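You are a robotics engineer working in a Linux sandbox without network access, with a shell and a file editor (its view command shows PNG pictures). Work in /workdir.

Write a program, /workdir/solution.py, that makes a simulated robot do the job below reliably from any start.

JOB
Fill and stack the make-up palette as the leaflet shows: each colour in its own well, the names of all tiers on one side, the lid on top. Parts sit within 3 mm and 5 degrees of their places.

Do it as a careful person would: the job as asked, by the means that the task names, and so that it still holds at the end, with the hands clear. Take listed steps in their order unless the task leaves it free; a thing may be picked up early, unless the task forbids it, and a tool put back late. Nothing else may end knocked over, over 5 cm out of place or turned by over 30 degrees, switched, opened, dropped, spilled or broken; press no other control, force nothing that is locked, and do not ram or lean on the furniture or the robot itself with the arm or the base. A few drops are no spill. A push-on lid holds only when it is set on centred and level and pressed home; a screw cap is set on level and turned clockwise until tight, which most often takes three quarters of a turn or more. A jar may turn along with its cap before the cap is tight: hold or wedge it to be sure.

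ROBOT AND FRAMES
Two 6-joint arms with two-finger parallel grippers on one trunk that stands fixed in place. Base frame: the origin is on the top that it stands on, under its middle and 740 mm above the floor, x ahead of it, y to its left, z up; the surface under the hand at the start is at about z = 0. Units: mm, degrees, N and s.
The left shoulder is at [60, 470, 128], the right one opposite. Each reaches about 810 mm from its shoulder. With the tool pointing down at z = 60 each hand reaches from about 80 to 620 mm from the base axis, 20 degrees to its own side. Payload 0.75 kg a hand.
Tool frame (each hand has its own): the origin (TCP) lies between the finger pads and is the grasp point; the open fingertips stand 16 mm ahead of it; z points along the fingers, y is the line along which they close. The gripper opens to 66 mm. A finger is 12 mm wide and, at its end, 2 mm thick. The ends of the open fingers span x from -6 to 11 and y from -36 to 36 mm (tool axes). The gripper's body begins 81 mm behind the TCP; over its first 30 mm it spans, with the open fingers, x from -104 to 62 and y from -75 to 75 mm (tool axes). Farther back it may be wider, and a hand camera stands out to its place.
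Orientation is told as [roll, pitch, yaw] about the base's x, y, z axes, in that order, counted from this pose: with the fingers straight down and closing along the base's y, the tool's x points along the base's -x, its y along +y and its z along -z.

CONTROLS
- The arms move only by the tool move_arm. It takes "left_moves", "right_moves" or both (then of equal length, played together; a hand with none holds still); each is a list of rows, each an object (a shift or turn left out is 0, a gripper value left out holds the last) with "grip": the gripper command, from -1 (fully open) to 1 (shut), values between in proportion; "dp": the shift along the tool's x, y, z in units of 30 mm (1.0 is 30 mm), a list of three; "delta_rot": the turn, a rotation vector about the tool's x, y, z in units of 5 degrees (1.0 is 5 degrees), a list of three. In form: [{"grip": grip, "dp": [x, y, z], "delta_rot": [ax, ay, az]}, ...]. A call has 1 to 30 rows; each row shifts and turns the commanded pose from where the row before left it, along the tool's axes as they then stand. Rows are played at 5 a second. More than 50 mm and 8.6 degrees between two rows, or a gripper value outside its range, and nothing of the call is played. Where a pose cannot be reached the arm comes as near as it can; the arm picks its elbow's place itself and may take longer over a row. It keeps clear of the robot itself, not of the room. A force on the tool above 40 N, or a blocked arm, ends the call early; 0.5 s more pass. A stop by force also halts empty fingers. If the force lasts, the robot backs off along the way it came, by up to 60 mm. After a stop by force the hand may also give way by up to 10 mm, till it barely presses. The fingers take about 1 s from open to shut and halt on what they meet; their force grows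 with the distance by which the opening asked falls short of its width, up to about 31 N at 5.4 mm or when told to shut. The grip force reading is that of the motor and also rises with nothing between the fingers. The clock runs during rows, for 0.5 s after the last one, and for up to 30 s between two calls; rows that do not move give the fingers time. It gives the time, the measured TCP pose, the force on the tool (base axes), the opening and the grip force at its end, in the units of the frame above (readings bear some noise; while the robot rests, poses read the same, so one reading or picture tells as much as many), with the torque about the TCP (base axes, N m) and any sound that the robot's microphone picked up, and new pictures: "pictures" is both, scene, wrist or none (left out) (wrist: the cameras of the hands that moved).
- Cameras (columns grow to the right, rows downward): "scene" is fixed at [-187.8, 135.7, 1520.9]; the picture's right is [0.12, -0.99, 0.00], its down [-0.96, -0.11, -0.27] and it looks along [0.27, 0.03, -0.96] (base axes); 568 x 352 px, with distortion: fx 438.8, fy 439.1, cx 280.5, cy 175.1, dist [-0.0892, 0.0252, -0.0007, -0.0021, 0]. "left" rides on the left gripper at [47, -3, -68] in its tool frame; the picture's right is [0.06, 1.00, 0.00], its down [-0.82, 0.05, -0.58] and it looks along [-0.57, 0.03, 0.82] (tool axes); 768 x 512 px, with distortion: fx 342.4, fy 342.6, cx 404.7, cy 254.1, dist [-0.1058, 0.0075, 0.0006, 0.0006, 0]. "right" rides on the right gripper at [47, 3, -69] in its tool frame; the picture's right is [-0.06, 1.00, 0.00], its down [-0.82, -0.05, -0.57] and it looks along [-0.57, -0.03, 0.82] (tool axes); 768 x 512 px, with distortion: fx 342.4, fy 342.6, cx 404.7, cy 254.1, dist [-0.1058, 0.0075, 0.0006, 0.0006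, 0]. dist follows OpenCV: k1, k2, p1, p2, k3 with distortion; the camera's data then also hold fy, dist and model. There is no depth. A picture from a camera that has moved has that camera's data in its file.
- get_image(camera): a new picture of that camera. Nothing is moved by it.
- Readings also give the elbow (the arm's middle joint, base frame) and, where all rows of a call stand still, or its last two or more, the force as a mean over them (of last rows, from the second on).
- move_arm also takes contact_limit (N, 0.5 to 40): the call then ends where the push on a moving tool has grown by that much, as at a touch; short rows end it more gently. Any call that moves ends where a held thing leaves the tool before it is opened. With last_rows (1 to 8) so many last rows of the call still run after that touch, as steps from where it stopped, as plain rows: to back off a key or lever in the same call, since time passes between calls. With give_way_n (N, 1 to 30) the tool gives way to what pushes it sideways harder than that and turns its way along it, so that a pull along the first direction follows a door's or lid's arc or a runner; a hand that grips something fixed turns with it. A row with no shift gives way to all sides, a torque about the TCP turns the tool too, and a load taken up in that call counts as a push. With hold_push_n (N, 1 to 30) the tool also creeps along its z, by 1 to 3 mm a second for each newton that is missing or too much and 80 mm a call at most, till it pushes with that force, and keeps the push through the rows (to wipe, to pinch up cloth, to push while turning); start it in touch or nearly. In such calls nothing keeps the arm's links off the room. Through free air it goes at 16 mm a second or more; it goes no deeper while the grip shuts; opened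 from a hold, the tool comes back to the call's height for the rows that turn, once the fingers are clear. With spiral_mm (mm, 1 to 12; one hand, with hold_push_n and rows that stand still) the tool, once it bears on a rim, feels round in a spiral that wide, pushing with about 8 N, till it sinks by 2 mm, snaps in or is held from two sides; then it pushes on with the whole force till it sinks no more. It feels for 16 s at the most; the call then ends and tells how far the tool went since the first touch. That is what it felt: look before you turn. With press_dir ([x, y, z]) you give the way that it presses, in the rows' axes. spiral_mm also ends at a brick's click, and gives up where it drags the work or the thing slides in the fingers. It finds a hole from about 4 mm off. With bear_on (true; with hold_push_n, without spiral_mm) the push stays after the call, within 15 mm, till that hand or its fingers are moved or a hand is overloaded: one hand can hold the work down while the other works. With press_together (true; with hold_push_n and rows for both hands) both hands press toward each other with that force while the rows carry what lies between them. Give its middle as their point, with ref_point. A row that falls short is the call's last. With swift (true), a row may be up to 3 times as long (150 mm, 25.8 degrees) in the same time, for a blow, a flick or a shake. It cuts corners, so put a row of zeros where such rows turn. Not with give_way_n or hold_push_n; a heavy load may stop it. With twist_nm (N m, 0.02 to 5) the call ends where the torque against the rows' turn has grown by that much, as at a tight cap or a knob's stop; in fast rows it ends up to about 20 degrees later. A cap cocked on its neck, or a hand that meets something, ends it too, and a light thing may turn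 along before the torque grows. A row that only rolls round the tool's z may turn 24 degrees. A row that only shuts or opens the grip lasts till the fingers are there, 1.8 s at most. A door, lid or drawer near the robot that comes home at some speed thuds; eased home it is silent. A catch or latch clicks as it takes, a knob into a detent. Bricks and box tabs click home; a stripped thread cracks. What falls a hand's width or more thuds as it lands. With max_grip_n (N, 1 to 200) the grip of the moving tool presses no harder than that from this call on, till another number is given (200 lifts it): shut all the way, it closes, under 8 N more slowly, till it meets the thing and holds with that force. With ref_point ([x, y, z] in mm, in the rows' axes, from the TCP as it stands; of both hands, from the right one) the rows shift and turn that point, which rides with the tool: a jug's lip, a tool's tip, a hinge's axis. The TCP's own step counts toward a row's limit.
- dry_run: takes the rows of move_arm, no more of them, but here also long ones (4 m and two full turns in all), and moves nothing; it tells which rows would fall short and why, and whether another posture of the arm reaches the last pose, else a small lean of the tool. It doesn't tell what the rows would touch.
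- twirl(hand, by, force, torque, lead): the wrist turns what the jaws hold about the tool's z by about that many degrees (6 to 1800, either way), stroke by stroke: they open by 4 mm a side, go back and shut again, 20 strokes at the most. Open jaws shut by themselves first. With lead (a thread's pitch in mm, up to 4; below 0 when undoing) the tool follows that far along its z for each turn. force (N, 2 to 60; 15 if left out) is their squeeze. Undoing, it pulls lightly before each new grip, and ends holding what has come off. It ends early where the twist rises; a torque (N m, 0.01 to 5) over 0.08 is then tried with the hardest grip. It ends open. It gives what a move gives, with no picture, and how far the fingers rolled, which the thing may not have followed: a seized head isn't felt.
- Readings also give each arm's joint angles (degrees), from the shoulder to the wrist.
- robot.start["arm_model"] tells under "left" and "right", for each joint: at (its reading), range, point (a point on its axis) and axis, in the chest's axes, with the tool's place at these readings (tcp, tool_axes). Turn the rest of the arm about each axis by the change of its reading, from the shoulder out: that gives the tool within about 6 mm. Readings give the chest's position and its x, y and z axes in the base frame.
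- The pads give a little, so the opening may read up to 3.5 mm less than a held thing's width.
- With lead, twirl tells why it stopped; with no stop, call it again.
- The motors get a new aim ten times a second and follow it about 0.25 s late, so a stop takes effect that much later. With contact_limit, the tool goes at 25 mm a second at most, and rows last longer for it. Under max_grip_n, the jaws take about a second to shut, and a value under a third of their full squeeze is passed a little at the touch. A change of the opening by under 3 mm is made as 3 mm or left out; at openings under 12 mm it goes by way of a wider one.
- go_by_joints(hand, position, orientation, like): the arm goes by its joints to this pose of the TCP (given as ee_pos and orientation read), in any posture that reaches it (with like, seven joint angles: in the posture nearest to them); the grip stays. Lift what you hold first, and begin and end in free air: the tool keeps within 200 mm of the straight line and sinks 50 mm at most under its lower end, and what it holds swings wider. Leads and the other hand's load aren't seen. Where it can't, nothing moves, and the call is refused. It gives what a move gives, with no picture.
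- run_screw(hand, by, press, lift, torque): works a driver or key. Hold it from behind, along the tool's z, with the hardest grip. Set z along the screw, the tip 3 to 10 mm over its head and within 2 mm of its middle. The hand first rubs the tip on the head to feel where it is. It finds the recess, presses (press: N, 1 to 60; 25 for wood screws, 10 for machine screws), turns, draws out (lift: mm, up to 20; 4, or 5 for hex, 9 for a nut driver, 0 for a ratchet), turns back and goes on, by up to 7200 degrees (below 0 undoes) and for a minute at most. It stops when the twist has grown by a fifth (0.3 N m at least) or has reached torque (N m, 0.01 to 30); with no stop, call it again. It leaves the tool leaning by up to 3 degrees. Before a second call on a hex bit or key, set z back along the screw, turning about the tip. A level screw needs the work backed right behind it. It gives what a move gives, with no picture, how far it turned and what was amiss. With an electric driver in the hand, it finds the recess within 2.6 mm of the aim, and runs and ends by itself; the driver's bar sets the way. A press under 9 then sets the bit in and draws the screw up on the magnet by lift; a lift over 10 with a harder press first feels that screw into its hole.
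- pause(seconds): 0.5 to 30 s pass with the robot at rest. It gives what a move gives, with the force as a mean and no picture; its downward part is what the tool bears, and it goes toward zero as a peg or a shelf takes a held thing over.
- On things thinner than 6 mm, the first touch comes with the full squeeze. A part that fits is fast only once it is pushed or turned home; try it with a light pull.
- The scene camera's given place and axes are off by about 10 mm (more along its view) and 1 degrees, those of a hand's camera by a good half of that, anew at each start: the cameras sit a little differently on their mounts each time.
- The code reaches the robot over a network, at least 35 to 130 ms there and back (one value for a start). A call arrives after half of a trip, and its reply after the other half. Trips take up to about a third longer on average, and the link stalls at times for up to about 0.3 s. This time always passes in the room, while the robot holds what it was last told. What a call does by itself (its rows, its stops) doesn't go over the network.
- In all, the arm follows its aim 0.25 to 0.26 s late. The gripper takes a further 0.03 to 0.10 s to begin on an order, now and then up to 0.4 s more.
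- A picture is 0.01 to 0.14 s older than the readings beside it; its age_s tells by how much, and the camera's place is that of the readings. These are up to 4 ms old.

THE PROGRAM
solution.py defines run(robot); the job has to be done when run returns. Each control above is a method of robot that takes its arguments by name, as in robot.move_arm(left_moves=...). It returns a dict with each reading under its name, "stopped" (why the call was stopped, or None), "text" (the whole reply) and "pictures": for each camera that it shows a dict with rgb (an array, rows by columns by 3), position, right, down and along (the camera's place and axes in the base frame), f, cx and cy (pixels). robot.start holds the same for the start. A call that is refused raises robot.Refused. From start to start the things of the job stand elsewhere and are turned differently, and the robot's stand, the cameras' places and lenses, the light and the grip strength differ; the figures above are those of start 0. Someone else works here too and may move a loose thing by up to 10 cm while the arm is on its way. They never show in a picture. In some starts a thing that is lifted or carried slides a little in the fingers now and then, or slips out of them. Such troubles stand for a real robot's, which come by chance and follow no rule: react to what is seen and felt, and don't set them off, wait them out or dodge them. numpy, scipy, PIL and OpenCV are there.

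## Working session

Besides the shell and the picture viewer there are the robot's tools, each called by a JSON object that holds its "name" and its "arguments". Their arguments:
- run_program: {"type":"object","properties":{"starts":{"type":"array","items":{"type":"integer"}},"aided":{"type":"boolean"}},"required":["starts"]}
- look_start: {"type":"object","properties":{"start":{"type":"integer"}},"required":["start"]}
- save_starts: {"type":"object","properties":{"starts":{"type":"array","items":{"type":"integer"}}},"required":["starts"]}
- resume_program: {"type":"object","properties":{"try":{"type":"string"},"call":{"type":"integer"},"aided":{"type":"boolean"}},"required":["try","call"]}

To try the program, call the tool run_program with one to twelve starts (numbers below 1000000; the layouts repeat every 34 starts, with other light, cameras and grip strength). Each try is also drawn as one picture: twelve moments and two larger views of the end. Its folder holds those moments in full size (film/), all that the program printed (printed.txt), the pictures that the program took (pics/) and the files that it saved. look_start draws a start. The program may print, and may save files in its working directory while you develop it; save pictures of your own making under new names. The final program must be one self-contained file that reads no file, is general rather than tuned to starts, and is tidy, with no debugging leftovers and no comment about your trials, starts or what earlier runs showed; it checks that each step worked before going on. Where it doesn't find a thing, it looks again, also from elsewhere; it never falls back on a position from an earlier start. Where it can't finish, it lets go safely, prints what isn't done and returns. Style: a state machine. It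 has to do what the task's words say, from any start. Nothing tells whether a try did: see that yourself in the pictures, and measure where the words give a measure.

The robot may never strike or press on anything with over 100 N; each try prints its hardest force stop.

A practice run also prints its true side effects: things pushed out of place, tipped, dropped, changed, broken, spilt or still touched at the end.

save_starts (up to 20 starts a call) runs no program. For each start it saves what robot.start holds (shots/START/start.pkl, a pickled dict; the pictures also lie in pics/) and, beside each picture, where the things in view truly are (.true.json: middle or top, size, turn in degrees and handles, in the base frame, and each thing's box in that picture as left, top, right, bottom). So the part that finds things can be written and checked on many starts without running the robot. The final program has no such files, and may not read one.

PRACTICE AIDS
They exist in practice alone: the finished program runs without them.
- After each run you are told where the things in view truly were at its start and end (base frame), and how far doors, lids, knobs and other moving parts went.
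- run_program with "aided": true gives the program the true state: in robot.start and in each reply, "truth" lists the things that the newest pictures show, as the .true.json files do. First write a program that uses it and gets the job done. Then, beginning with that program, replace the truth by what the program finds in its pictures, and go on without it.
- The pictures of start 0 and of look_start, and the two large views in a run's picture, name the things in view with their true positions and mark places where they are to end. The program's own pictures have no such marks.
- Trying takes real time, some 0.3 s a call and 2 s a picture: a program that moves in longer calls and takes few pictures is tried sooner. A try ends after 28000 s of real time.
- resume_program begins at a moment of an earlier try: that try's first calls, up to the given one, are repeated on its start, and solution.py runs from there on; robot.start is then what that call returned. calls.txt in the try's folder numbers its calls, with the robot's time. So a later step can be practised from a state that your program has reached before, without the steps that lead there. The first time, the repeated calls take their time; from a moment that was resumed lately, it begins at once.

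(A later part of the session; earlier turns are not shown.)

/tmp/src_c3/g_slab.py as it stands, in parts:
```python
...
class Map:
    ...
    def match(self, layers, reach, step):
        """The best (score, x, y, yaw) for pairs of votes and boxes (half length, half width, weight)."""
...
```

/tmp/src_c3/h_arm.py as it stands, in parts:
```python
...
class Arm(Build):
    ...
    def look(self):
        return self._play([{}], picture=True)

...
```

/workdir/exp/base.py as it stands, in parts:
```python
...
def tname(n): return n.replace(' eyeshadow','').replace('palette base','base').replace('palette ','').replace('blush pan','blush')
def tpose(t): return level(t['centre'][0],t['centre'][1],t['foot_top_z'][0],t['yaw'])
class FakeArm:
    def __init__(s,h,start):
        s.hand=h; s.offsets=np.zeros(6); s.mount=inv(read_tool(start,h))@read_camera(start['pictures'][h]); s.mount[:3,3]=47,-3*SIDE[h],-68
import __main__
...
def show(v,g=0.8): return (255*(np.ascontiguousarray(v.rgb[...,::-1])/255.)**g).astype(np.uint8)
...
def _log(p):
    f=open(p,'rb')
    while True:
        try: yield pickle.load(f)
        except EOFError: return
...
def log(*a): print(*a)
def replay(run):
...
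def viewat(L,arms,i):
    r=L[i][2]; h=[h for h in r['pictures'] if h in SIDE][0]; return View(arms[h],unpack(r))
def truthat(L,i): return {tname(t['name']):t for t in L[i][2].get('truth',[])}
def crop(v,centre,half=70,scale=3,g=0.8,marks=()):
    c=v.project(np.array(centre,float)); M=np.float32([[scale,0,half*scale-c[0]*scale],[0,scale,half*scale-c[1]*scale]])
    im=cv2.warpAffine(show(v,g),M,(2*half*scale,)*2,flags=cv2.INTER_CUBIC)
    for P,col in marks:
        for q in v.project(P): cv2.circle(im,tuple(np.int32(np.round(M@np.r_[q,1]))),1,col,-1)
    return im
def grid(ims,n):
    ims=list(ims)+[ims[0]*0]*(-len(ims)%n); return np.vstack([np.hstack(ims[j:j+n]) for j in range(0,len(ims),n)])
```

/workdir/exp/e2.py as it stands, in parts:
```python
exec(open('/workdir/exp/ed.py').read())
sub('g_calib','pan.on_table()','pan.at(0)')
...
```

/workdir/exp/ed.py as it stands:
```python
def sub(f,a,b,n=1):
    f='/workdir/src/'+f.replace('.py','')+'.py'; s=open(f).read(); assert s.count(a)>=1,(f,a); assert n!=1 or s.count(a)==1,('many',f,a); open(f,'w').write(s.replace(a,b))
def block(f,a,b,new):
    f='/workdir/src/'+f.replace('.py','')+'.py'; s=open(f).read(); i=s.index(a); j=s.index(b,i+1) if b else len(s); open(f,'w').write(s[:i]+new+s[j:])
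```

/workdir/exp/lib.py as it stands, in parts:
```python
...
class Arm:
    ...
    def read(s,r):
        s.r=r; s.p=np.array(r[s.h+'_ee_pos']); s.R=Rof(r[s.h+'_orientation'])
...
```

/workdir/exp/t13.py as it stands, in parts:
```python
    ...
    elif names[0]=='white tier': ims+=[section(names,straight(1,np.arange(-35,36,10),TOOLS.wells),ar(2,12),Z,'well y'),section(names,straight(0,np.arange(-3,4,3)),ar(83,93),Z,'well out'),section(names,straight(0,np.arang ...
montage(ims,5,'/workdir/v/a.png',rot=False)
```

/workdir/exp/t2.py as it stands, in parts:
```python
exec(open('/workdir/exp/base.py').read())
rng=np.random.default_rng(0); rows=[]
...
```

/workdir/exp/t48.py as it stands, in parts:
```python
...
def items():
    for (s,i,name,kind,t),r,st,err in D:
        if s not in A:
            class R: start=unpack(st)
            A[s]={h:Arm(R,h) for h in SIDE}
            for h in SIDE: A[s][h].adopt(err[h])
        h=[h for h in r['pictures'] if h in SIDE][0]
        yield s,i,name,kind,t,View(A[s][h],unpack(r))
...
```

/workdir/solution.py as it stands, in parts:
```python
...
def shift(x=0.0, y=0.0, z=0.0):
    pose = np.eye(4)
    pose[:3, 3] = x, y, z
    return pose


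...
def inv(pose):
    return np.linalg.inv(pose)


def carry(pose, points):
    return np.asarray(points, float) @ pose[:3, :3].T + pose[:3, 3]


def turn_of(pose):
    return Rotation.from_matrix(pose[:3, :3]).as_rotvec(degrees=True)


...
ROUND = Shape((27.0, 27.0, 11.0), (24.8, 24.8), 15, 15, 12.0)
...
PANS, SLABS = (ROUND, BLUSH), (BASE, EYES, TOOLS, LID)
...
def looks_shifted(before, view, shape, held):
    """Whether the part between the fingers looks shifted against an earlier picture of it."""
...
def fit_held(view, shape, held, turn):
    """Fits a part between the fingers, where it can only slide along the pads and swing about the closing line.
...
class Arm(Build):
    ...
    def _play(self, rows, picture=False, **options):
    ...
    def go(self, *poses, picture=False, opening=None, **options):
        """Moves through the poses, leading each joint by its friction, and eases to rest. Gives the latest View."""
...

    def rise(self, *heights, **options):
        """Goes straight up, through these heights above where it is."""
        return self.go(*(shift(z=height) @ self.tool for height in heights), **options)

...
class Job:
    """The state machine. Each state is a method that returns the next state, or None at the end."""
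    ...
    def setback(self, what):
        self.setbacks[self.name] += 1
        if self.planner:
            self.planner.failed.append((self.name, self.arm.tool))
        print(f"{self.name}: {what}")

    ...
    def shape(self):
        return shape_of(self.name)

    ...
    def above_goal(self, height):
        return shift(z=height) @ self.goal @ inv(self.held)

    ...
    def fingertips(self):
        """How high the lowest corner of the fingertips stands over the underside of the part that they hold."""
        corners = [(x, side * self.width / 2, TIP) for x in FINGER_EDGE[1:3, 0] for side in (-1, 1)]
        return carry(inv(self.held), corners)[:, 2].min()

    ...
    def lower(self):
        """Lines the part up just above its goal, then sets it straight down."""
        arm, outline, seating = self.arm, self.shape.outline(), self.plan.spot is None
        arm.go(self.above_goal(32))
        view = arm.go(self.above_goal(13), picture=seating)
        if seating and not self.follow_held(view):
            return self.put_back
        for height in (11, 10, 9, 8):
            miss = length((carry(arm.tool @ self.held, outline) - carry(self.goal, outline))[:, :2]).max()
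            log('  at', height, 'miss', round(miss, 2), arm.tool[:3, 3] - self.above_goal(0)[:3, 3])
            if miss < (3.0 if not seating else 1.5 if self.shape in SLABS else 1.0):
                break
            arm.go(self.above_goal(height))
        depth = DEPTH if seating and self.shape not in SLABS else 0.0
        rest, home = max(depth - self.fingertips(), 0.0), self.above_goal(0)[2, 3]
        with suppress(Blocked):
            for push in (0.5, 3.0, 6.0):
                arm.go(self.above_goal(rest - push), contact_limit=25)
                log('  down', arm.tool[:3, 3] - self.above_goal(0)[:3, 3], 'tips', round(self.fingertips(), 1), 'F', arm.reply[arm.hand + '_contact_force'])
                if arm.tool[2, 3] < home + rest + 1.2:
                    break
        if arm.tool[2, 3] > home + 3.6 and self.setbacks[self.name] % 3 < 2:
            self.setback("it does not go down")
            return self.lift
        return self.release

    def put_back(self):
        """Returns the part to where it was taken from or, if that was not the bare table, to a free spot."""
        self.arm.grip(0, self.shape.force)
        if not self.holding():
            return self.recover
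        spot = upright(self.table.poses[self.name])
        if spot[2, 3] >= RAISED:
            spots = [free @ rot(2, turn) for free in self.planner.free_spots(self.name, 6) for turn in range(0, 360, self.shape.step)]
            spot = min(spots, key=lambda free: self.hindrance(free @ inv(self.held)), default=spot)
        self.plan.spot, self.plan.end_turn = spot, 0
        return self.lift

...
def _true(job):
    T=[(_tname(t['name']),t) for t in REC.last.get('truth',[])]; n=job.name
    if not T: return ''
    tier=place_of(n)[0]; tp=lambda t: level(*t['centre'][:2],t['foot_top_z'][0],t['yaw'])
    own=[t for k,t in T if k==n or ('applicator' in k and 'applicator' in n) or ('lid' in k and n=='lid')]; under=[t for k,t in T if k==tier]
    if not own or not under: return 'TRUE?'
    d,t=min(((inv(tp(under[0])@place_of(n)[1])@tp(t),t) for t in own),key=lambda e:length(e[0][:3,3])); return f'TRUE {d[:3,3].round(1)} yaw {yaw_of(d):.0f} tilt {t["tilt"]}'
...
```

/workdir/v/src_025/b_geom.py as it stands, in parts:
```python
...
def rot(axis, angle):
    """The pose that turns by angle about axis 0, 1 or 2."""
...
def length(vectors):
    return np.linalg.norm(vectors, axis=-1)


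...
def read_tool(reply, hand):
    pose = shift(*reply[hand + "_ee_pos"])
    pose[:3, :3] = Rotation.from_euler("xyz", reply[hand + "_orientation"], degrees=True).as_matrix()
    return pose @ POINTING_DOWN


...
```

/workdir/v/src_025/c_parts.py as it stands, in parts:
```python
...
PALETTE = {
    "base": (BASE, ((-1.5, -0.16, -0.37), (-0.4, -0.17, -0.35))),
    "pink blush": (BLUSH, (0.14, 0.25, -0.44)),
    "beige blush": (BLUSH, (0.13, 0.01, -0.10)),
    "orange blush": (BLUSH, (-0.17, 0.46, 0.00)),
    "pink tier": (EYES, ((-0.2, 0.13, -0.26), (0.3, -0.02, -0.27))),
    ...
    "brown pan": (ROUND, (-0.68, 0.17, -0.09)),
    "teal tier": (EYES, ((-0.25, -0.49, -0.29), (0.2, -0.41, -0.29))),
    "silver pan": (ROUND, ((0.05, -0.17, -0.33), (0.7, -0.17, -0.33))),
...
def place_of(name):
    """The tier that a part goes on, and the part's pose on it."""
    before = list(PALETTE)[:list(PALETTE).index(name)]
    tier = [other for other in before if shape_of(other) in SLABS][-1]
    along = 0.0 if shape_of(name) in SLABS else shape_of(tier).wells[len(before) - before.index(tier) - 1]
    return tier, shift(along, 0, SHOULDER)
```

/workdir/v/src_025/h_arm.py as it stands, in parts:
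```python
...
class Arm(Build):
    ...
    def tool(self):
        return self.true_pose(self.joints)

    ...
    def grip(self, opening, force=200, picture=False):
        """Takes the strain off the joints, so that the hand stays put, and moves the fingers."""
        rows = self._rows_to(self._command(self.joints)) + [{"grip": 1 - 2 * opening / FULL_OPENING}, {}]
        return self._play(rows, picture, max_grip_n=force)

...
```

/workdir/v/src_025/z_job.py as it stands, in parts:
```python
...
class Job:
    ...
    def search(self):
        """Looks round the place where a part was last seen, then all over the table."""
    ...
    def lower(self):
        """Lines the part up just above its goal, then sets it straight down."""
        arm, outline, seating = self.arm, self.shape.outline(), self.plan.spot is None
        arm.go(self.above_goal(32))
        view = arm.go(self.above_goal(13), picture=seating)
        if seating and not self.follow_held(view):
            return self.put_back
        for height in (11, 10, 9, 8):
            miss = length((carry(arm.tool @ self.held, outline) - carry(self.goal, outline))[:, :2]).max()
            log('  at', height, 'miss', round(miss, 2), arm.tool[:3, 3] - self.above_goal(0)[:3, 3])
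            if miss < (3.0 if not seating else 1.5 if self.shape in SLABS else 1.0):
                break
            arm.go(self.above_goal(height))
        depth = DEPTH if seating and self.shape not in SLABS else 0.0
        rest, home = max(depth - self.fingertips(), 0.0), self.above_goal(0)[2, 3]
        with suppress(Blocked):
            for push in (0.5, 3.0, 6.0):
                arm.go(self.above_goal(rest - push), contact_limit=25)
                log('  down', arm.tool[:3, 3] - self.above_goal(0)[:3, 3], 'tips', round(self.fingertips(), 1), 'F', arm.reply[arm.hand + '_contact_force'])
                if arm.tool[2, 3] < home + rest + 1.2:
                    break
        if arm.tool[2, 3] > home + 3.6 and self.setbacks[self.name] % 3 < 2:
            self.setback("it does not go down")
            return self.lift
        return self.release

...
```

```bash
cd /workdir; cat > exp/chk.py <<'E'
import sys,glob,re,numpy as np
np.set_printoptions(precision=2,suppress=True,linewidth=200)
vec=lambda s:np.array(s.split(),float)
R={}
for d in sorted(sum((glob.glob(f'/workdir/runs/{p}*') for p in sys.argv[1:]),[])):
    for l in open(d+'/out.txt'):
        m=re.match(r'([A-Z_]+) (.*) \[call (\d+)\]',l)
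        if m: st=m
        m=re.match(r'  check \[(.*?)\] tilt (\S+) high (\S+) q (\S+)',l)
        if m:
            k=st[2].split()[-1]; v=vec(m[1]); R.setdefault(k,[]).append((np.hypot(*v[:2]),v[2],float(m[2]),float(m[3]),float(m[4])))
            t=re.search(r'TRUE \[(.*?)\] yaw (\S+) tilt (\S+)',l)
            if t and float(t[3])>0 or float(m[3])>1.8 or float(m[2])>3: print(d[-11:],st[2],st[3],l.strip()[:120])
for k,v in R.items():
    v=np.array(v); print(k,len(v),*(f'{n} {np.percentile(v[:,i],p)}' for i,(n,p) in enumerate((('aside',[50,95,100]),('z',[0,50,100]),('tilt',[50,95,100]),('high',[50,95,100]),('q',[0,5,50])))))
E
python3 exp/chk.py 022 023 024 025; grep -n -B12 "TRUE \[ 0.4  0.2 -1. \]" runs/025_start13/out.txt | cut -c1-170
```

```text
022_start14 silver pan 248 check [0.16 0.06 0.04] tilt 6.7 high 1.6 q 0.89 TRUE [1.  0.3 0. ] yaw 172 tilt 0
/022_start8 pink blush 64 check [ 0.46 -0.63  1.2 ] tilt 2.2 high 2.2 q 1.0 TRUE [-0.2 -0.2  0. ] yaw 180 tilt 0
/022_start8 cream pan 122 check [-0.12  0.6  -0.98] tilt 8.0 high 0.9 q 0.86 TRUE [ 0.8 -0.3  0. ] yaw -87 tilt 0
/022_start8 first applicator 309 check [ 0.52 -0.48  0.11] tilt 2.7 high 1.9 q 0.81 TRUE?
023_start15 silver pan 229 check [ 0.19 -0.19  1.14] tilt 13.8 high 4.3 q 0.86 TRUE [0.8 0.  0. ] yaw -82 tilt 10
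023_start15 first applicator 386 check [ 0.08 -1.04  0.09] tilt 3.1 high 2.1 q 0.78 TRUE [-0.1  0.3  0. ] yaw -180 tilt 0
023_start15 second applicator 404 check [-0.68 -0.75 -0.07] tilt 6.5 high 1.0 q 0.77 TRUE [-0.9 -0.2  0. ] yaw -1 tilt 0
023_start16 first applicator 342 check [1.13 0.46 0.08] tilt 3.8 high 1.7 q 0.73 TRUE?
023_start18 first applicator 305 check [ 0.26 -2.54  0.25] tilt 8.0 high 5.6 q 0.62 TRUE?
023_start18 first applicator 323 check [ 1.05 -0.91  0.04] tilt 5.4 high 2.3 q 0.73 TRUE?
023_start18 second applicator 337 check [-0.82  0.56  0.14] tilt 6.1 high 1.8 q 0.81 TRUE?
023_start19 first applicator 338 check [-0.11  1.86  0.18] tilt 6.8 high 4.8 q 0.6 TRUE?
023_start19 first applicator 354 check [-0.67  0.91  0.38] tilt 3.5 high 2.1 q 0.81 TRUE?
023_start19 second applicator 371 check [ 1.34 -1.68  0.06] tilt 3.9 high 2.6 q 0.71 TRUE?
023_start19 second applicator 386 check [0.82 0.91 0.17] tilt 3.2 high 2.3 q 0.81 TRUE?
023_start20 first applicator 315 check [0.15 1.07 0.17] tilt 3.3 high 2.3 q 0.79 TRUE [329. 298. -64.] yaw -54 tilt 0
024_start23 silver pan 201 check [-0.11 -0.38  0.23] tilt 7.7 high 2.0 q 0.92 TRUE [0.4 0.1 0. ] yaw 12 tilt 0
025_start13 brown pan 177 check [-0.05 -0.12  1.19] tilt 8.8 high 3.2 q 1.0 TRUE [ 0.4  0.2 -1. ] yaw -119 tilt 9
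025_start23 silver pan 198 check [0.42 0.01 0.69] tilt 6.6 high 2.2 q 0.89 TRUE [0.2 0.4 0. ] yaw 17 tilt 0
025_start24 cream pan 131 check [0.04 0.15 1.01] tilt 6.5 high 2.5 q 0.97 TRUE [-0.  -0.3  0. ] yaw 34 tilt 0
/025_start3 silver pan 207 check [ 0.71  0.55 -0.51] tilt 7.9 high 1.3 q 0.89 TRUE [-0.2 -0.4  0. ] yaw -48 tilt 0
blush 66 aside [0.42 0.84 1.19] z [-0.89  0.46  1.54] tilt [0.55 1.6  2.2 ] high [0.7  1.58 2.2 ] q [0.97 1.   1.  ]
tier 57 aside [0.51 0.99 1.53] z [-1.06 -0.42  0.53] tilt [0.3 0.7 0.7] high [0.   0.82 1.1 ] q [0.59 0.63 0.69]
pan 190 aside [0.42 0.85 1.84] z [-1.18 -0.14  1.48] tilt [ 0.7   2.31 13.8 ] high [-0.    1.45  4.3 ] q [0.86 0.97 1.  ]
applicator 33 aside [1.01 1.98 2.55] z [-0.43  0.13  0.56] tilt [1.1  6.62 8.  ] high [1.   3.48 5.6 ] q [0.56 0.61 0.74]
lid 15 aside [0.9  1.37 1.44] z [-0.62  0.07  0.43] tilt [0.4  0.63 0.7 ] high [1.   1.26 1.4 ] q [0.85 0.86 0.86]
223-INSPECT brown pan [call 169]
224-LIFT brown pan [call 169]
225-ALIGN brown pan [call 170]
226-  stands [4.5 5.  5.3 5.5 5.9 2.7 3.4 3.5 4.  4.1 3.3 5.3 5.5 5.3 5.5 4.7 6.2 6.6 6.4 7.1]
227-  sight pink tier [146.26 226.19  15.71] -65.6 moved [-0.03 -0.26 -0.07] tilt 0.0 q 0.63 True
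228-LOWER brown pan [call 171]
229-  at 11 miss 0.87 [ 0.12 -0.78 12.55]
230-  down [ 0.09 -0.56  2.03] tips 5.1 F [-1.1, 0.3, 8.5]
231-  down [ 0.08 -0.46  1.11] tips 5.1 F [-0.2, 0.9, 11.9]
232-RELEASE brown pan [call 175]
233-CHECK brown pan [call 177]
234-  sight pink tier [146.01 226.5   15.89] -65.7 moved [-0.38 -0.1   0.18] tilt 0.0 q 0.67 True
235:  check [-0.05 -0.12  1.19] tilt 8.8 high 3.2 q 1.0 TRUE [ 0.4  0.2 -1. ] yaw -119 tilt 9
```

```bash
cd /workdir; grep -n -B8 "TRUE \[0.8 0.  0. \] yaw -82" runs/023_start15/out.txt | cut -c1-150; cat > exp/t1.py <<'E'
exec(open('/workdir/exp/base.py').read())
ims=[]
for run,a,b,name,tier in (('025_start13',171,179,'brown pan','pink tier'),('023_start15',223,231,'silver pan','teal tier')):
    L,arms=replay(run)
    for i in range(a,b):
        n,k,r=L[i]
        hs=[x[:-6] for x in k if x.endswith('_moves')] or [k.get('hand')]
        hand=hs[0]; A=arms[hand]; A.reply=r
        T=truthat(L,i).get(name); B=truthat(L,i).get(tier)
        print(i,'grip' if 'max_grip_n' in k else n[:4],hand[0],'tool',A.tool[:3,3].round(1),'F',r[hand+'_contact_force'],'w',r[hand+'_width'],T and (T['centre'],T['foot_top_z'],T['tilt']),B and (B['centre'],B['tilt']))
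        if r.get('pictures') and T:
            v=viewat(L,arms,i); ims.append(crop(v,T['centre'],80,2))
    print(A.tool[:3,:3].round(2))
cv2.imwrite('/workdir/v/a.png',grid(ims,4))
E
timeout 500 python3 exp/t1.py
```

```text
318-LOWER silver pan [call 223]
319-  held [ 0.81 -1.08  0.88] [-2.82 -1.6   0.  ] slid 2.1 q 0.5 opening 25.9
320-  at 11 miss 0.73 [ 0.21 -0.43 11.85]
321-  down [ 0.2  -0.2   5.01] tips 3.9 F [1.9, -5.0, 0.9]
322-  down [0.13 0.   2.22] tips 3.9 F [-2.5, 1.7, 11.0]
323-RELEASE silver pan [call 227]
324-CHECK silver pan [call 229]
325-  sight teal tier [322.35  86.04  31.45] -86.3 moved [ 0.24  0.16 -0.25] tilt 0.0 q 0.68 True
326:  check [ 0.19 -0.19  1.14] tilt 13.8 high 4.3 q 0.86 TRUE [0.8 0.  0. ] yaw -82 tilt 10
  calibration [(array([0.24, 0.5 ]), np.float64(0.99), array([-0.12, -0.19, -0.31,  0.14,  1.27,  0.41,  0.19,  3.93, -0.68,  0.08, -0.07,  0.04, -0.37,  0.2 , -0.69,  0.03,  0.26])), (array([0.22, 0.4 ]), np.float64(0.99), array([-0.39, -0.48,  0.32,  0.75,  1.02, -0.73,  0.55,  3.39, -6.53, -0.2 ,  0.38,  0.37,  0.51, -0.26,  0.11,  0.07,  0.3 ]))]
171 move l tool [178.1 156.2  84.6] F [-1.4, 6.3, -1.1] w 25.7 ([180.0, 159.0, 69.0], [64.0, 75.0], 0) ([150.0, 226.0, 27.0], 0)
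172 move l tool [178.2 155.4  84.6] F [2.1, -4.8, -1.3] w 25.7 ([180.0, 158.0, 69.0], [63.0, 74.0], 0) ([150.0, 226.0, 27.0], 0)
173 move l tool [177.8 155.7  65.4] F [0.6, -0.3, 2.8] w 25.7 ([180.0, 158.0, 50.0], [44.0, 55.0], 0) ([150.0, 226.0, 27.0], 0)
174 move l tool [177.8 155.9  54.9] F [-1.1, 0.3, 8.5] w 25.7 ([180.0, 159.0, 40.0], [32.0, 48.0], 8) ([150.0, 226.0, 27.0], 0)
175 move l tool [177.8 156.   54. ] F [-0.2, 0.9, 11.9] w 25.7 ([180.0, 159.0, 39.0], [31.0, 48.0], 9) ([150.0, 226.0, 27.0], 0)
176 grip l tool [177.4 155.8  54. ] F [0.6, 0.0, -0.9] w 38.6 ([180.0, 159.0, 39.0], [31.0, 48.0], 9) ([150.0, 226.0, 27.0], 0)
177 move l tool [177.1 155.5  67.1] F [0.9, -0.6, -4.3] w 38.6 ([180.0, 159.0, 39.0], [31.0, 48.0], 9) ([150.0, 226.0, 27.0], 0)
178 move l tool [176.9 154.9  98.7] F [-0.2, 0.1, -3.7] w 65.7 ([180.0, 159.0, 39.0], [31.0, 48.0], 9) ([150.0, 226.0, 27.0], 0)
[[-0.4   0.91  0.  ]
 [ 0.91  0.4   0.  ]
 [ 0.    0.   -1.  ]]
223 move l tool [317.7 157.7 101. ] F [4.6, -5.7, 0.7] w 25.9 ([315.0, 159.0, 85.0], [79.0, 90.0], 0) ([320.0, 84.0, 43.0], 0)
224 move l tool [318.1 155.8 100.4] F [-3.3, 3.4, 0.1] w 25.9 ([316.0, 156.0, 84.0], [79.0, 90.0], 0) ([320.0, 84.0, 43.0], 0)
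225 move l tool [317.9 155.3  79.9] F [1.3, -1.2, 2.7] w 25.9 ([315.0, 156.0, 64.0], [58.0, 69.0], 0) ([320.0, 84.0, 43.0], 0)
226 move l tool [317.9 155.6  73.1] F [1.9, -5.0, 0.9] w 25.9 ([315.0, 156.0, 57.0], [50.0, 63.0], 3) ([320.0, 84.0, 43.0], 0)
227 move l tool [317.8 155.8  70.3] F [-2.5, 1.7, 11.0] w 25.9 ([315.0, 156.0, 56.0], [48.0, 64.0], 10) ([320.0, 84.0, 42.0], 0)
228 grip l tool [317.8 155.8  70.2] F [1.5, -0.2, -0.2] w 38.9 ([315.0, 156.0, 56.0], [48.0, 64.0], 10) ([320.0, 84.0, 43.0], 0)
229 move l tool [317.8 155.5  85.2] F [-0.6, -0.6, -3.8] w 38.9 ([315.0, 156.0, 56.0], [48.0, 64.0], 10) ([320.0, 84.0, 43.0], 0)
230 move l tool [317.1 156.2 119.3] F [-0.3, 0.4, -3.7] w 65.9 ([315.0, 156.0, 56.0], [48.0, 64.0], 10) ([320.0, 84.0, 43.0], 0)
[[-0.06  1.    0.01]
 [ 1.    0.06 -0.06]
 [-0.06  0.   -1.  ]]
```

View /workdir/v/a.png

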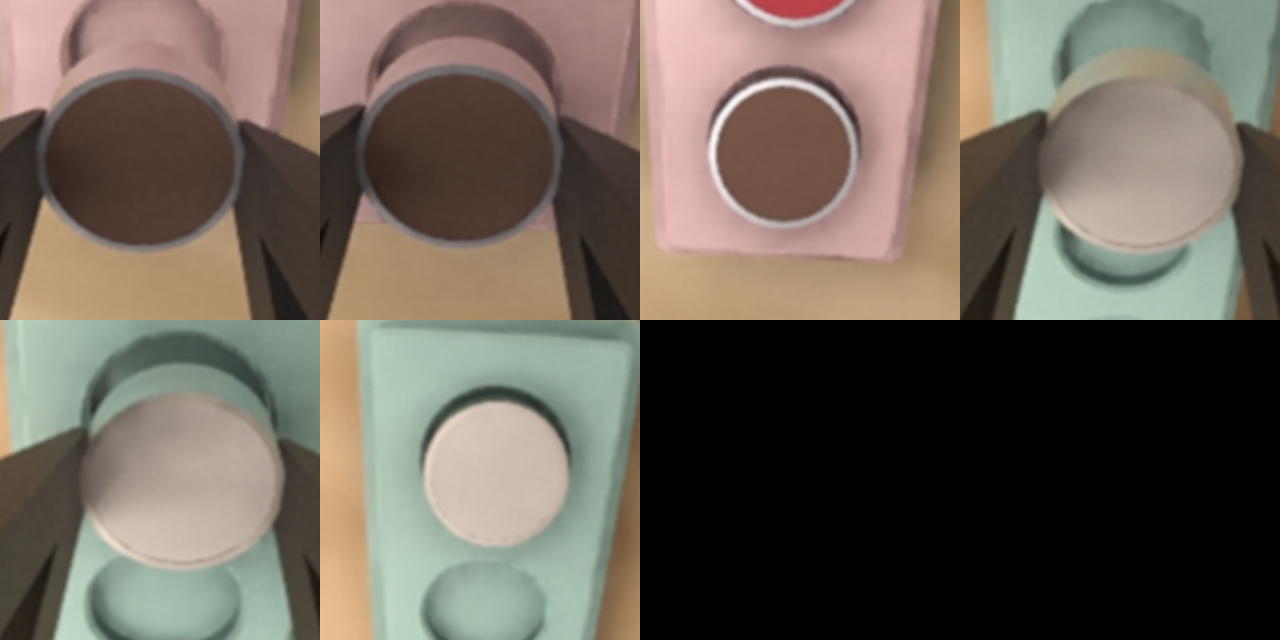

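```bash
cd /workdir; grep -h -B7 "check.*high [45]\.[0-9] q 0.6" runs/023_start1[89]/out.txt | cut -c1-130; cat > exp/t1.py <<'E'
exec(open('/workdir/exp/base.py').read())
ims=[]
for run,idx in (('023_start18',(305,323)),('023_start19',(338,354,371,386))):
    L,arms=replay(run)
    for i in idx:
        v=viewat(L,arms,i); im=cv2.resize(show(v)[0:400,200:600],None,fx=1.1,fy=1.1); cv2.putText(im,run[-2:]+' '+str(i),(5,20),0,0.7,(0,0,255),2); ims.append(im)
cv2.imwrite('/workdir/v/a.png',grid(ims,3))
E
timeout 500 python3 exp/t1.py
```

```text
  held [-0.    0.05 -0.  ] [-0.03  0.   -0.12] slid 0.1 q 0.62 opening 10.3
  at 11 miss 0.44 [ 0.2  -0.22 12.27]
  down [ 0.46 -1.39  5.32] tips 2.1 F [0.2, -2.1, 11.8]
  down [ 0.54 -1.5   3.03] tips 2.1 F [1.8, -1.2, 14.3]
RELEASE first applicator [call 303]
CHECK first applicator [call 305]
  sight white tier [315.93 168.79  47.81] -88.9 moved [-0.15 -0.82 -0.1 ] tilt 0.0 q 0.67 True
  check [ 0.26 -2.54  0.25] tilt 8.0 high 5.6 q 0.62 TRUE?
--
  held [ 0.    0.08 -0.  ] [-0.01  0.    0.04] slid 0.1 q 0.62 opening 10.2
  at 11 miss 0.71 [-0.34  0.52 12.91]
  down [0.51 1.02 1.79] tips 7.0 F [2.2, 5.0, 13.2]
  down [0.62 1.42 0.28] tips 7.0 F [2.4, 4.2, 12.7]
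RELEASE first applicator [call 336]
CHECK first applicator [call 338]
  sight white tier [292.17 -64.66  47.67] -95.6 moved [-0.23  0.34 -0.57] tilt 0.0 q 0.74 True
  check [-0.11  1.86  0.18] tilt 6.8 high 4.8 q 0.6 TRUE?Traceback (most recent call last):
  File "/workdir/exp/t1.py", line 6, in <module>
    v=viewat(L,arms,i); im=cv2.resize(show(v)[0:400,200:600],None,fx=1.1,fy=1.1); cv2.putText(im,run[-2:]+' '+str(i),(5,20),0,0.7,(0,0,255),2); ims.append(im)
  File "<string>", line 74, in viewat
IndexError: list index out of range
```

View /workdir/v/a.png

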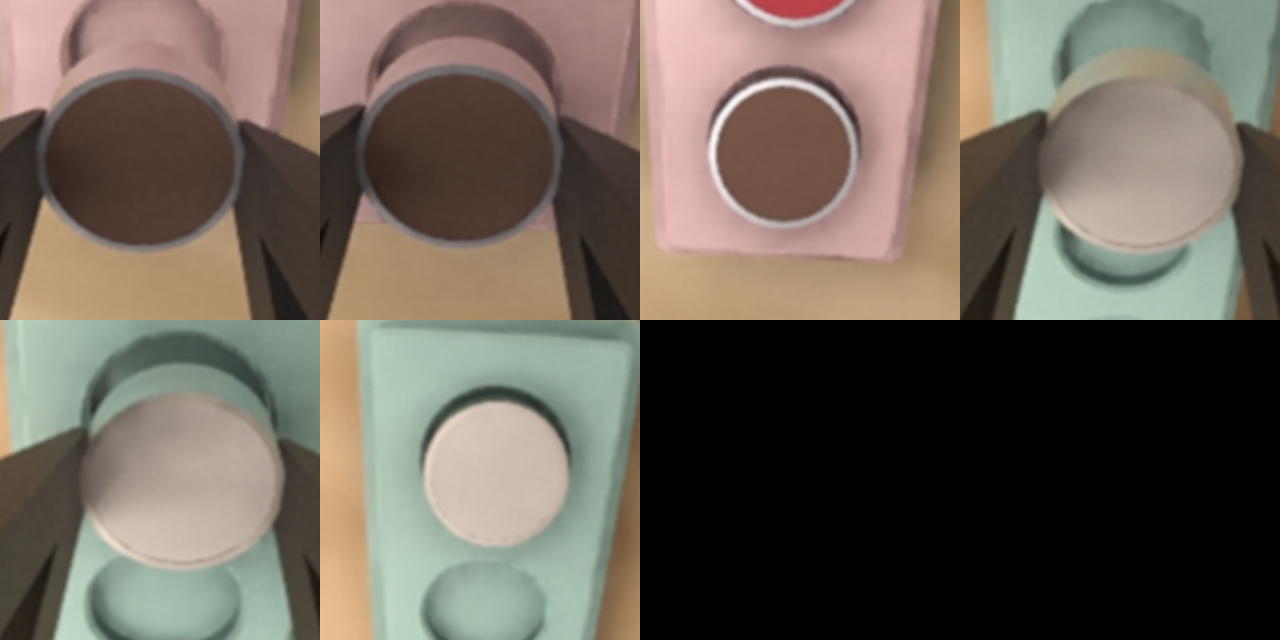

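```bash
cd /workdir; sed -i 's/viewat(L,arms,i); im=cv2.resize(show(v)\[0:400/viewat(L,arms,i+1); im=cv2.resize(show(v)[0:400/' exp/t1.py; timeout 500 python3 exp/t1.py
```

```text
(no output)
```

View /workdir/v/a.png

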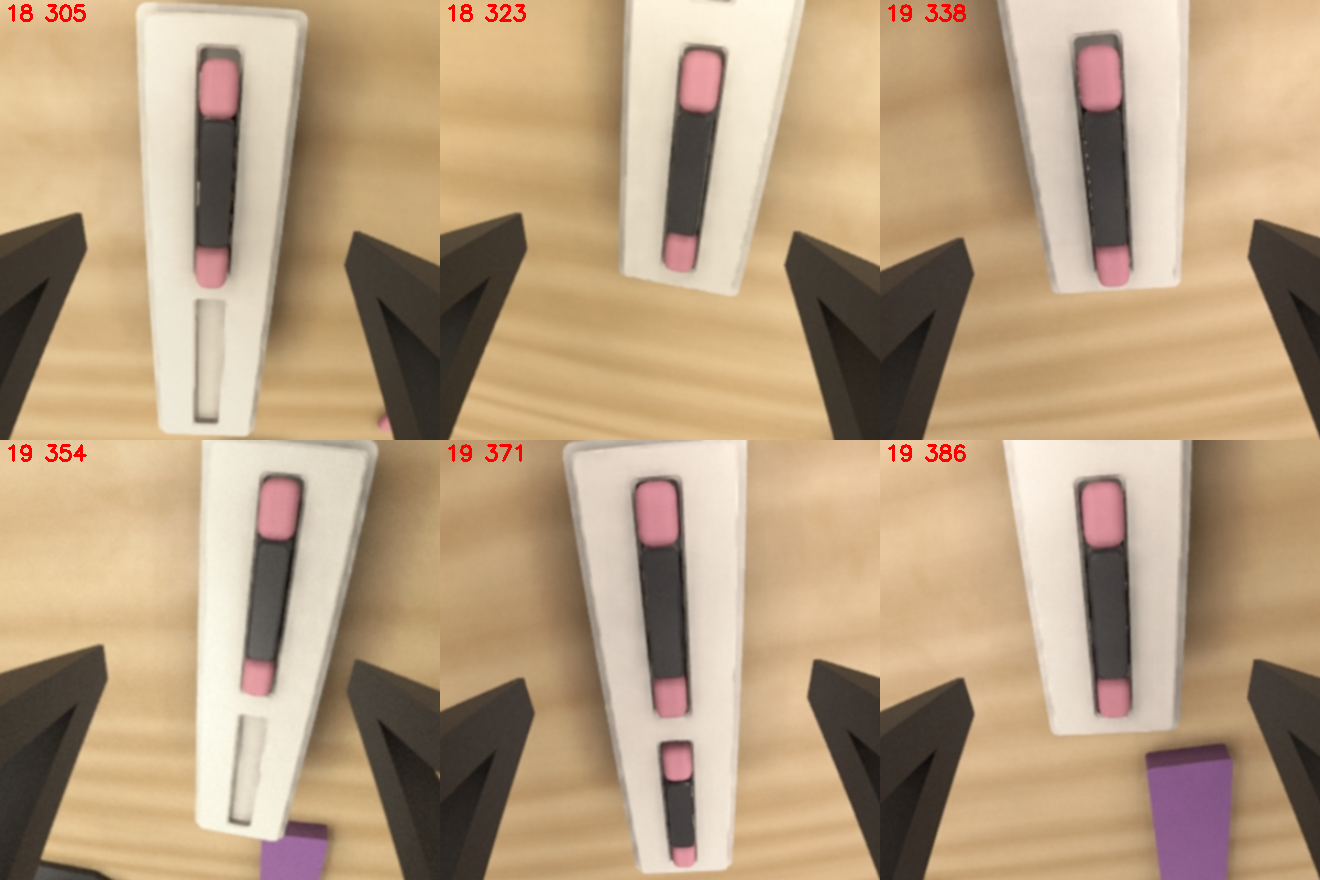

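```bash
cd /workdir; cat > exp/bias.py <<'E'
exec(open('/workdir/exp/base.py').read())
import re
vec=lambda s:np.array(s.split(),float)
out=[]
for d in sorted(sum((glob.glob(f'/workdir/runs/{p}*') for p in sys.argv[1:]),[])):
    L=[(n,k,{a:b for a,b in r.items() if a!='pictures'}) for n,k,r in _log(d+'/log.pk')]
    T=open(d+'/out.txt').read().splitlines(); prev=None
    for j,l in enumerate(T):
        m=re.match(r'([A-Z_]+) (.*) \[call (\d+)\]',l)
        if not m: continue
        if m[1]=='LOWER' and prev=='ALIGN':
            name=m[2]; n=int(m[3])+2; ats=[]
            for x in T[j+1:j+9]:
                if x.startswith('  at '): ats.append(x)
                if x.startswith('  down') or not x.startswith(' '): break
            if not ats or n>=len(L): prev=m[1]; continue
            est=vec(re.search(r'\[(.*?)\]',ats[0])[1]); r=L[n][2]; h=[x[:-6] for x in L[n][1] if x.endswith('_moves')][0]
            tool=read_tool(r,h); tr=[(tname(t['name']),t) for t in r.get('truth',[])]
            tier,place=place_of(name); under=[t for k,t in tr if k==tier]
            own=[t for k,t in tr if k==name or ('applicator' in k and 'applicator' in name)]
            if under and own:
                B=tpose(under[0]); seats=[B@place,B@rot(2,180)@place]
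                dd=min((np.array(t['centre'])-s[:3,3] for t in own for s in seats),key=lambda v:length(v[:2])+max(12-v[2],0))
                e=(dd-est)*[1,1,0]
                if length(e)<6: out.append((['pan','blush','applicator','tier','lid'].index(name.split()[-1]),h=='left',*(e@tool[:3,:2]),np.degrees(np.arcsin(tool[2,0])),int(d.split('start')[1]),list(PALETTE).index(name)))
        prev=m[1]
R=np.array(out,float); np.save('/workdir/v/bias.npy',R)
for k,n in enumerate(['pan','blush','applicator','tier','lid']):
    S=R[R[:,0]==k]
    if len(S): print(n,len(S),'mean tool x,y',S[:,2:4].mean(0),'sd',S[:,2:4].std(0),'max',np.abs(S[:,2:4]).max(0))
S=R[R[:,0]==0]
for k in np.unique(S[:,6]): s=S[S[:,6]==k]; print(list(PALETTE)[int(k)],len(s),s[:,2:4].mean(0),s[:,2:4].std(0))
S=R[R[:,0]<=1]
for k in np.unique(S[:,5]):
    for h in (0,1):
        s=S[(S[:,5]==k)&(S[:,1]==h)]
        if len(s)>3: print(int(k),h,len(s),s[:,2:4].mean(0).round(1),s[:,2:4].std(0).round(1),end=' | ')
E
timeout 580 python3 exp/bias.py 023 024 025
```

```text
pan 155 mean tool x,y [ 0.19 -0.07] sd [0.57 0.45] max [1.77 1.42]
blush 54 mean tool x,y [-0.14  0.01] sd [0.47 0.46] max [1.08 0.95]
applicator 6 mean tool x,y [-0.17 -0.02] sd [0.8 0.4] max [1.76 0.7 ]
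tier 43 mean tool x,y [-0.15  0.07] sd [0.55 0.61] max [1.29 1.24]
cream pan 17 [-0.04 -0.02] [0.51 0.5 ]
yellow pan 15 [ 0.09 -0.07] [0.4  0.32]
orange pan 15 [0.16 0.07] [0.41 0.43]
red pan 15 [ 0.23 -0.1 ] [0.77 0.55]
brown pan 17 [ 0.49 -0.15] [0.54 0.5 ]
silver pan 16 [-0.19 -0.24] [0.65 0.45]
green pan 15 [ 0.2  -0.11] [0.52 0.45]
blue pan 15 [0.41 0.02] [0.43 0.41]
purple pan 15 [0.43 0.1 ] [0.44 0.39]
black pan 15 [ 0.1  -0.21] [0.5  0.33]
3 0 4 [-0.1 -0.2] [0.3 0.4] | 3 1 9 [ 0.4 -0.1] [0.5 0.6] | 8 0 5 [ 0.2 -0. ] [0.7 0.3] | 8 1 8 [0.5 0.1] [0.7 0.4] | 13 1 14 [-0.1 -0.1] [0.5 0.4] | 15 0 4 [0.7 0.2] [0.5 0.5] | 15 1 11 [0.2 0.1] [0.6 0.3] | 16 0 4 [ 0.  -0.5] [0.2 0.2] | 16 1 9 [0.2 0.2] [0.5 0.7] | 17 1 19 [0.1 0.2] [0.5 0.4] | 18 1 13 [ 0.2 -0.2] [0.5 0.3] | 19 0 10 [0.1 0.1] [0.4 0.4] | 20 0 7 [-0.1  0. ] [0.4 0.3] | 20 1 6 [-0.1  0.1] [0.6 0.3] | 21 1 13 [0.2 0.1] [0.4 0.5] | 22 1 12 [ 0.2 -0.4] [0.5 0.3] | 23 0 6 [-0.6 -0.3] [0.1 0.4] | 23 1 20 [-0.2 -0.2] [0.5 0.3] | 24 0 9 [0. 0.] [0.4 0.5] | 24 1 8 [ 0.6 -0.2] [0.5 0.4] | 25 0 6 [ 0.1 -0.3] [0.5 0.5] | 25 1 7 [0.  0.2] [0.5 0.4] | 
```

```bash
cd /workdir; cat > exp/e3.py <<'E'
exec(open('/workdir/exp/ed.py').read())
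f='z_job'
block(f,'        with suppress(Blocked):\n            for push','    def put_back','''        with suppress(Blocked):
            for push in (0.5, 3.0, 6.0):
                arm.go(self.above_goal(rest - push), contact_limit=25)
                log('  down', arm.tool[:3, 3] - self.above_goal(0)[:3, 3], 'tips', round(self.fingertips(), 1), 'F', arm.reply[arm.hand + '_contact_force'])
                if arm.tool[2, 3] < home + rest + 1.2:
                    break
        stuck = arm.tool[2, 3] > home + 3.6
        if depth:
            held, share = fit_held(arm.look(), self.shape, self.held, self.plan.turn)
            outline = self.shape.outline()
            swing = np.ptp((carry(arm.tool @ held, outline) - carry(arm.tool @ self.held, outline))[:, 2])
            log('  swing', round(swing, 1), (inv(self.held) @ held)[:3, 3], turn_of(inv(self.held) @ held), 'q', round(share, 2), looks_shifted(self.gripped, arm.view, self.shape, self.held), _true(self))
            if swing > 2.5 and share > 0.35:
                self.held, self.gripped, stuck = held, arm.view, True
        if stuck and self.setbacks[self.name] % 3 < 2:
            self.setback("it does not go down")
            return self.lift
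        return self.release

''')
sub('h_arm','''    def rise(self''','''    def look(self):
        return self._play([{}], True)

    def rise(self''')
E
python3 exp/e3.py; cat > exp/offs.py <<'E'
_above=Job.above_goal
def _ag(self,height):
    t=_above(self,height)
    if self.plan.spot is None and self.shape not in SLABS and self.setbacks[self.name]==0:
        k=list(PALETTE).index(self.name); t=t@shift(x=(1.7 if k%2 else -1.7)*(1.3 if self.shape is not ROUND else 1))
    return t
Job.above_goal=_ag
E
cat mk.sh; ./mk.sh exp/offs.py; grep -n "_ag" solution.py | head -3; tail -8 solution.py | cut -c1-100
```

```text
#!/bin/bash
# mk.sh [experiment file]  -> solution.py with the dev harness; mk.sh final -> tidy program
cd /workdir
if [ "$1" = final ]; then cat src/*.py | grep -v '^ *log(' > solution.py
elif [ -n "$1" ]; then cat src/*.py "$@" exp/devtail.py > solution.py
else cat src/*.py exp/devtail.py > solution.py; fi
python -m py_compile solution.py
1708:def _ag(self,height):
1713:Job.above_goal=_ag
    d,t=min(((inv(tp(under[0])@place_of(n)[1])@tp(t),t) for t in own),key=lambda e:length(e[0][:3,3]
_run=run
def run(robot):
    np.set_printoptions(precision=2,suppress=True,linewidth=200)
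    old=_sys.stdout; _sys.stdout=open('out.txt','w',buffering=1); t0=_time.time(); rec=_Rec(robot); 
    try: _run(rec)
    except Exception: _tb.print_exc(file=_sys.stdout); print(_tb.format_exc()[-600:],file=old)
    _sys.stdout=old; print('calls',rec.n,'real',round(_time.time()-t0)); print(open('out.txt').read(
```

{"name": "run_program", "arguments": {"starts": [0,1,2,4], "aided": true}}

```text
start 0: the program ran to its end; ended at 1189 s after 468 calls; force stops 0; side effects: none; picture: runs/026_start0/film.png
truly, at the start (base frame, mm): palette base middle [325.0, 150.0, 11.0], turned -90.0 degrees; pink blush pan middle [421.0, 58.0, 5.0], turned -94.0 degrees; beige blush pan middle [358.0, 487.0, 5.0], turned -21.0 degrees; orange blush pan middle [421.0, 332.0, 5.0], turned -13.0 degrees; pink palette tier middle [87.0, 263.0, 11.0], turned 86.0 degrees; cream eyeshadow pan middle [238.0, 232.0, 6.0], turned -121.0 degrees; yellow eyeshadow pan middle [318.0, -20.0, 6.0], turned 106.0 degrees; orange eyeshadow pan middle [492.0, 323.0, 6.0], turned 14.0 degrees; red eyeshadow pan middle [401.0, 172.0, 6.0], turned 44.0 degrees; brown eyeshadow pan middle [308.0, 304.0, 6.0], turned -12.0 degrees; teal palette tier middle [459.0, 585.0, 11.0], turned -172.0 degrees; silver eyeshadow pan middle [580.0, -124.0, 6.0], turned 35.0 degrees; green eyeshadow pan middle [456.0, 225.0, 6.0], turned -2.0 degrees; blue eyeshadow pan middle [180.0, 194.0, 6.0], turned -141.0 degrees; purple eyeshadow pan middle [487.0, 394.0, 6.0], turned 154.0 degrees; black eyeshadow pan middle [504.0, 183.0, 6.0], turned -21.0 degrees
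truly, at the end (base frame, mm): palette base middle [325.0, 150.0, 11.0], turned -90.0 degrees; pink palette tier middle [325.0, 150.0, 27.0], turned -90.0 degrees; teal palette tier middle [324.0, 150.0, 43.0], turned -90.0 degrees; white palette tier middle [324.0, 150.0, 59.0], turned -90.0 degrees; palette lid middle [325.0, 151.0, 72.0], turned 90.0 degrees; face tissues box middle [700.0, -430.0, 60.0], turned -81.0 degrees
calls 468 real 889
F [1.9, -2.5, 9.4]
RELEASE lid [call 464]
CHECK lid [call 466]
  check [ 0.24 -0.34 -0.02] tilt 0.3 high 0.5 q 0.86 TRUE?
CHOOSE lid [call 467]
FINISH lid [call 467]
The palette is filled and closed.

start 1: the program ran to its end; ended at 528 s after 205 calls; force stops 2, the hardest at 47 N; side effects: none; picture: runs/026_start1/film.png
truly, at the start (base frame, mm): palette base middle [296.0, 161.0, 11.0], turned -83.0 degrees; pink blush pan middle [417.0, 119.0, 5.0], turned 175.0 degrees; beige blush pan middle [402.0, 188.0, 5.0], turned 179.0 degrees; orange blush pan middle [451.0, 439.0, 5.0], turned 85.0 degrees; pink palette tier middle [208.0, 392.0, 11.0], turned -91.0 degrees; cream eyeshadow pan middle [389.0, -51.0, 6.0], turned -141.0 degrees; yellow eyeshadow pan middle [333.0, -10.0, 6.0], turned -15.0 degrees; orange eyeshadow pan middle [210.0, 226.0, 6.0], turned -129.0 degrees; red eyeshadow pan middle [139.0, 187.0, 6.0], turned 32.0 degrees; brown eyeshadow pan middle [414.0, 359.0, 6.0], turned 112.0 degrees; teal palette tier middle [323.0, 382.0, 11.0], turned -79.0 degrees; silver eyeshadow pan middle [604.0, -143.0, 6.0], turned 176.0 degrees; green eyeshadow pan middle [270.0, -23.0, 6.0], turned 60.0 degrees; blue eyeshadow pan middle [271.0, -219.0, 6.0], turned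 -34.0 degrees; purple eyeshadow pan middle [138.0, 319.0, 6.0], turned 14.0 degrees; black eyeshadow pan middle [355.0, -140.0, 6.0], turned -48.0 degrees
truly, at the end (base frame, mm): palette base middle [296.0, 161.0, 11.0], turned -83.0 degrees; pink blush pan middle [290.0, 221.0, 21.0], turned -83.0 degrees; beige blush pan middle [296.0, 161.0, 21.0], turned -83.0 degrees; orange blush pan middle [303.0, 102.0, 21.0], turned -83.0 degrees; pink palette tier middle [211.0, 392.0, 11.0], turned -92.0 degrees; cream eyeshadow pan middle [389.0, -51.0, 6.0], turned -141.0 degrees; yellow eyeshadow pan middle [333.0, -10.0, 6.0], turned -15.0 degrees; orange eyeshadow pan middle [210.0, 226.0, 6.0], turned -129.0 degrees; red eyeshadow pan middle [139.0, 187.0, 6.0], turned 32.0 degrees; brown eyeshadow pan middle [414.0, 359.0, 6.0], turned 112.0 degrees; teal palette tier middle [323.0, 382.0, 11.0], turned -79.0 degrees; silver eyeshadow pan middle [604.0, -143.0, 6.0], turned 176.0 degrees; green eyeshadow pan middle [270.0, -23.0, 6.0], turned 60.0 degrees; blue eyeshadow pan middle [271.0, -219.0, 6.0], turned -34.0 degrees; purple eyeshadow pan middle [138.0, 319.0, 6.0], turned 14.0 degrees; black eyeshadow pan middle [355.0, -140.0, 6.0], turned -48.0 degrees
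calls 205 real 418
Not in place: pink tier, cream pan, yellow pan, orange pan, red pan, brown pan, teal tier, silver pan, green pan, blue pan, purple pan, black pan, white tier, first applicator, second applicator, lid

start 2: the program ran to its end; ended at 1252 s after 487 calls; force stops 0; side effects: none; picture: runs/026_start2/film.png
truly, at the start (base frame, mm): palette base middle [353.0, 26.0, 11.0], turned 88.0 degrees; pink blush pan middle [520.0, 47.0, 5.0], turned -70.0 degrees; beige blush pan middle [497.0, 189.0, 5.0], turned -72.0 degrees; orange blush pan middle [517.0, 378.0, 5.0], turned 25.0 degrees; pink palette tier middle [202.0, 276.0, 11.0], turned -25.0 degrees; cream eyeshadow pan middle [279.0, 116.0, 6.0], turned 38.0 degrees; yellow eyeshadow pan middle [613.0, -223.0, 6.0], turned -86.0 degrees; orange eyeshadow pan middle [422.0, 258.0, 6.0], turned 84.0 degrees; red eyeshadow pan middle [196.0, -17.0, 6.0], turned 63.0 degrees; brown eyeshadow pan middle [424.0, 210.0, 6.0], turned 170.0 degrees; teal palette tier middle [355.0, 310.0, 11.0], turned -90.0 degrees; silver eyeshadow pan middle [505.0, -136.0, 6.0], turned 39.0 degrees; green eyeshadow pan middle [430.0, -14.0, 6.0], turned 38.0 degrees; blue eyeshadow pan middle [477.0, 122.0, 6.0], turned 6.0 degrees; purple eyeshadow pan middle [481.0, 274.0, 6.0], turned -33.0 degrees; black eyeshadow pan middle [489.0, -48.0, 6.0], turned 62.0 degrees
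truly, at the end (base frame, mm): palette base middle [353.0, 26.0, 11.0], turned 88.0 degrees; pink palette tier middle [353.0, 25.0, 27.0], turned 88.0 degrees; teal palette tier middle [352.0, 26.0, 43.0], turned 88.0 degrees; white palette tier middle [352.0, 26.0, 59.0], turned 88.0 degrees; eyeshadow applicator middle [351.0, -20.0, 69.0], turned 88.0 degrees; palette lid middle [353.0, 26.0, 72.0], turned 88.0 degrees; face tissues box middle [700.0, -530.0, 60.0], turned -81.0 degrees
calls 487 real 926
 F [1.8, 1.4, 8.0]
RELEASE lid [call 483]
CHECK lid [call 485]
  check [ 0.33 -0.39  0.05] tilt 0.2 high 0.4 q 0.87 TRUE?
CHOOSE lid [call 486]
FINISH lid [call 486]
The palette is filled and closed.

start 4: the program ran to its end; ended at 1154 s after 466 calls; force stops 0; side effects: none; picture: runs/026_start4/film.png
truly, at the start (base frame, mm): palette base middle [151.0, 126.0, 11.0], turned -3.0 degrees; pink blush pan middle [242.0, 19.0, 5.0], turned -13.0 degrees; beige blush pan middle [456.0, 2.0, 5.0], turned -85.0 degrees; orange blush pan middle [421.0, 233.0, 5.0], turned 114.0 degrees; pink palette tier middle [276.0, 325.0, 11.0], turned -89.0 degrees; cream eyeshadow pan middle [348.0, 303.0, 6.0], turned 173.0 degrees; yellow eyeshadow pan middle [287.0, 76.0, 6.0], turned -54.0 degrees; orange eyeshadow pan middle [163.0, 220.0, 6.0], turned -147.0 degrees; red eyeshadow pan middle [281.0, -34.0, 6.0], turned -98.0 degrees; brown eyeshadow pan middle [394.0, 60.0, 6.0], turned -4.0 degrees; teal palette tier middle [423.0, 487.0, 11.0], turned 171.0 degrees; silver eyeshadow pan middle [401.0, -14.0, 6.0], turned 14.0 degrees; green eyeshadow pan middle [340.0, 220.0, 6.0], turned 170.0 degrees; blue eyeshadow pan middle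 [181.0, -25.0, 6.0], turned -167.0 degrees; purple eyeshadow pan middle [482.0, 208.0, 6.0], turned -62.0 degrees; black eyeshadow pan middle [443.0, -246.0, 6.0], turned -104.0 degrees
truly, at the end (base frame, mm): palette base middle [151.0, 126.0, 11.0], turned -3.0 degrees; pink palette tier middle [151.0, 126.0, 27.0], turned -3.0 degrees; teal palette tier middle [152.0, 125.0, 43.0], turned -3.0 degrees; white palette tier middle [152.0, 125.0, 59.0], turned -3.0 degrees; palette lid middle [152.0, 124.0, 72.0], turned 177.0 degrees; face tissues box middle [700.0, -530.0, 60.0], turned -81.0 degrees
calls 466 real 876
5.9 F [0.6, 0.4, 8.0]
RELEASE lid [call 462]
CHECK lid [call 464]
  check [0.64 0.05 0.17] tilt 0.5 high 1.1 q 0.85 TRUE?
CHOOSE lid [call 465]
FINISH lid [call 465]
The palette is filled and closed.
```

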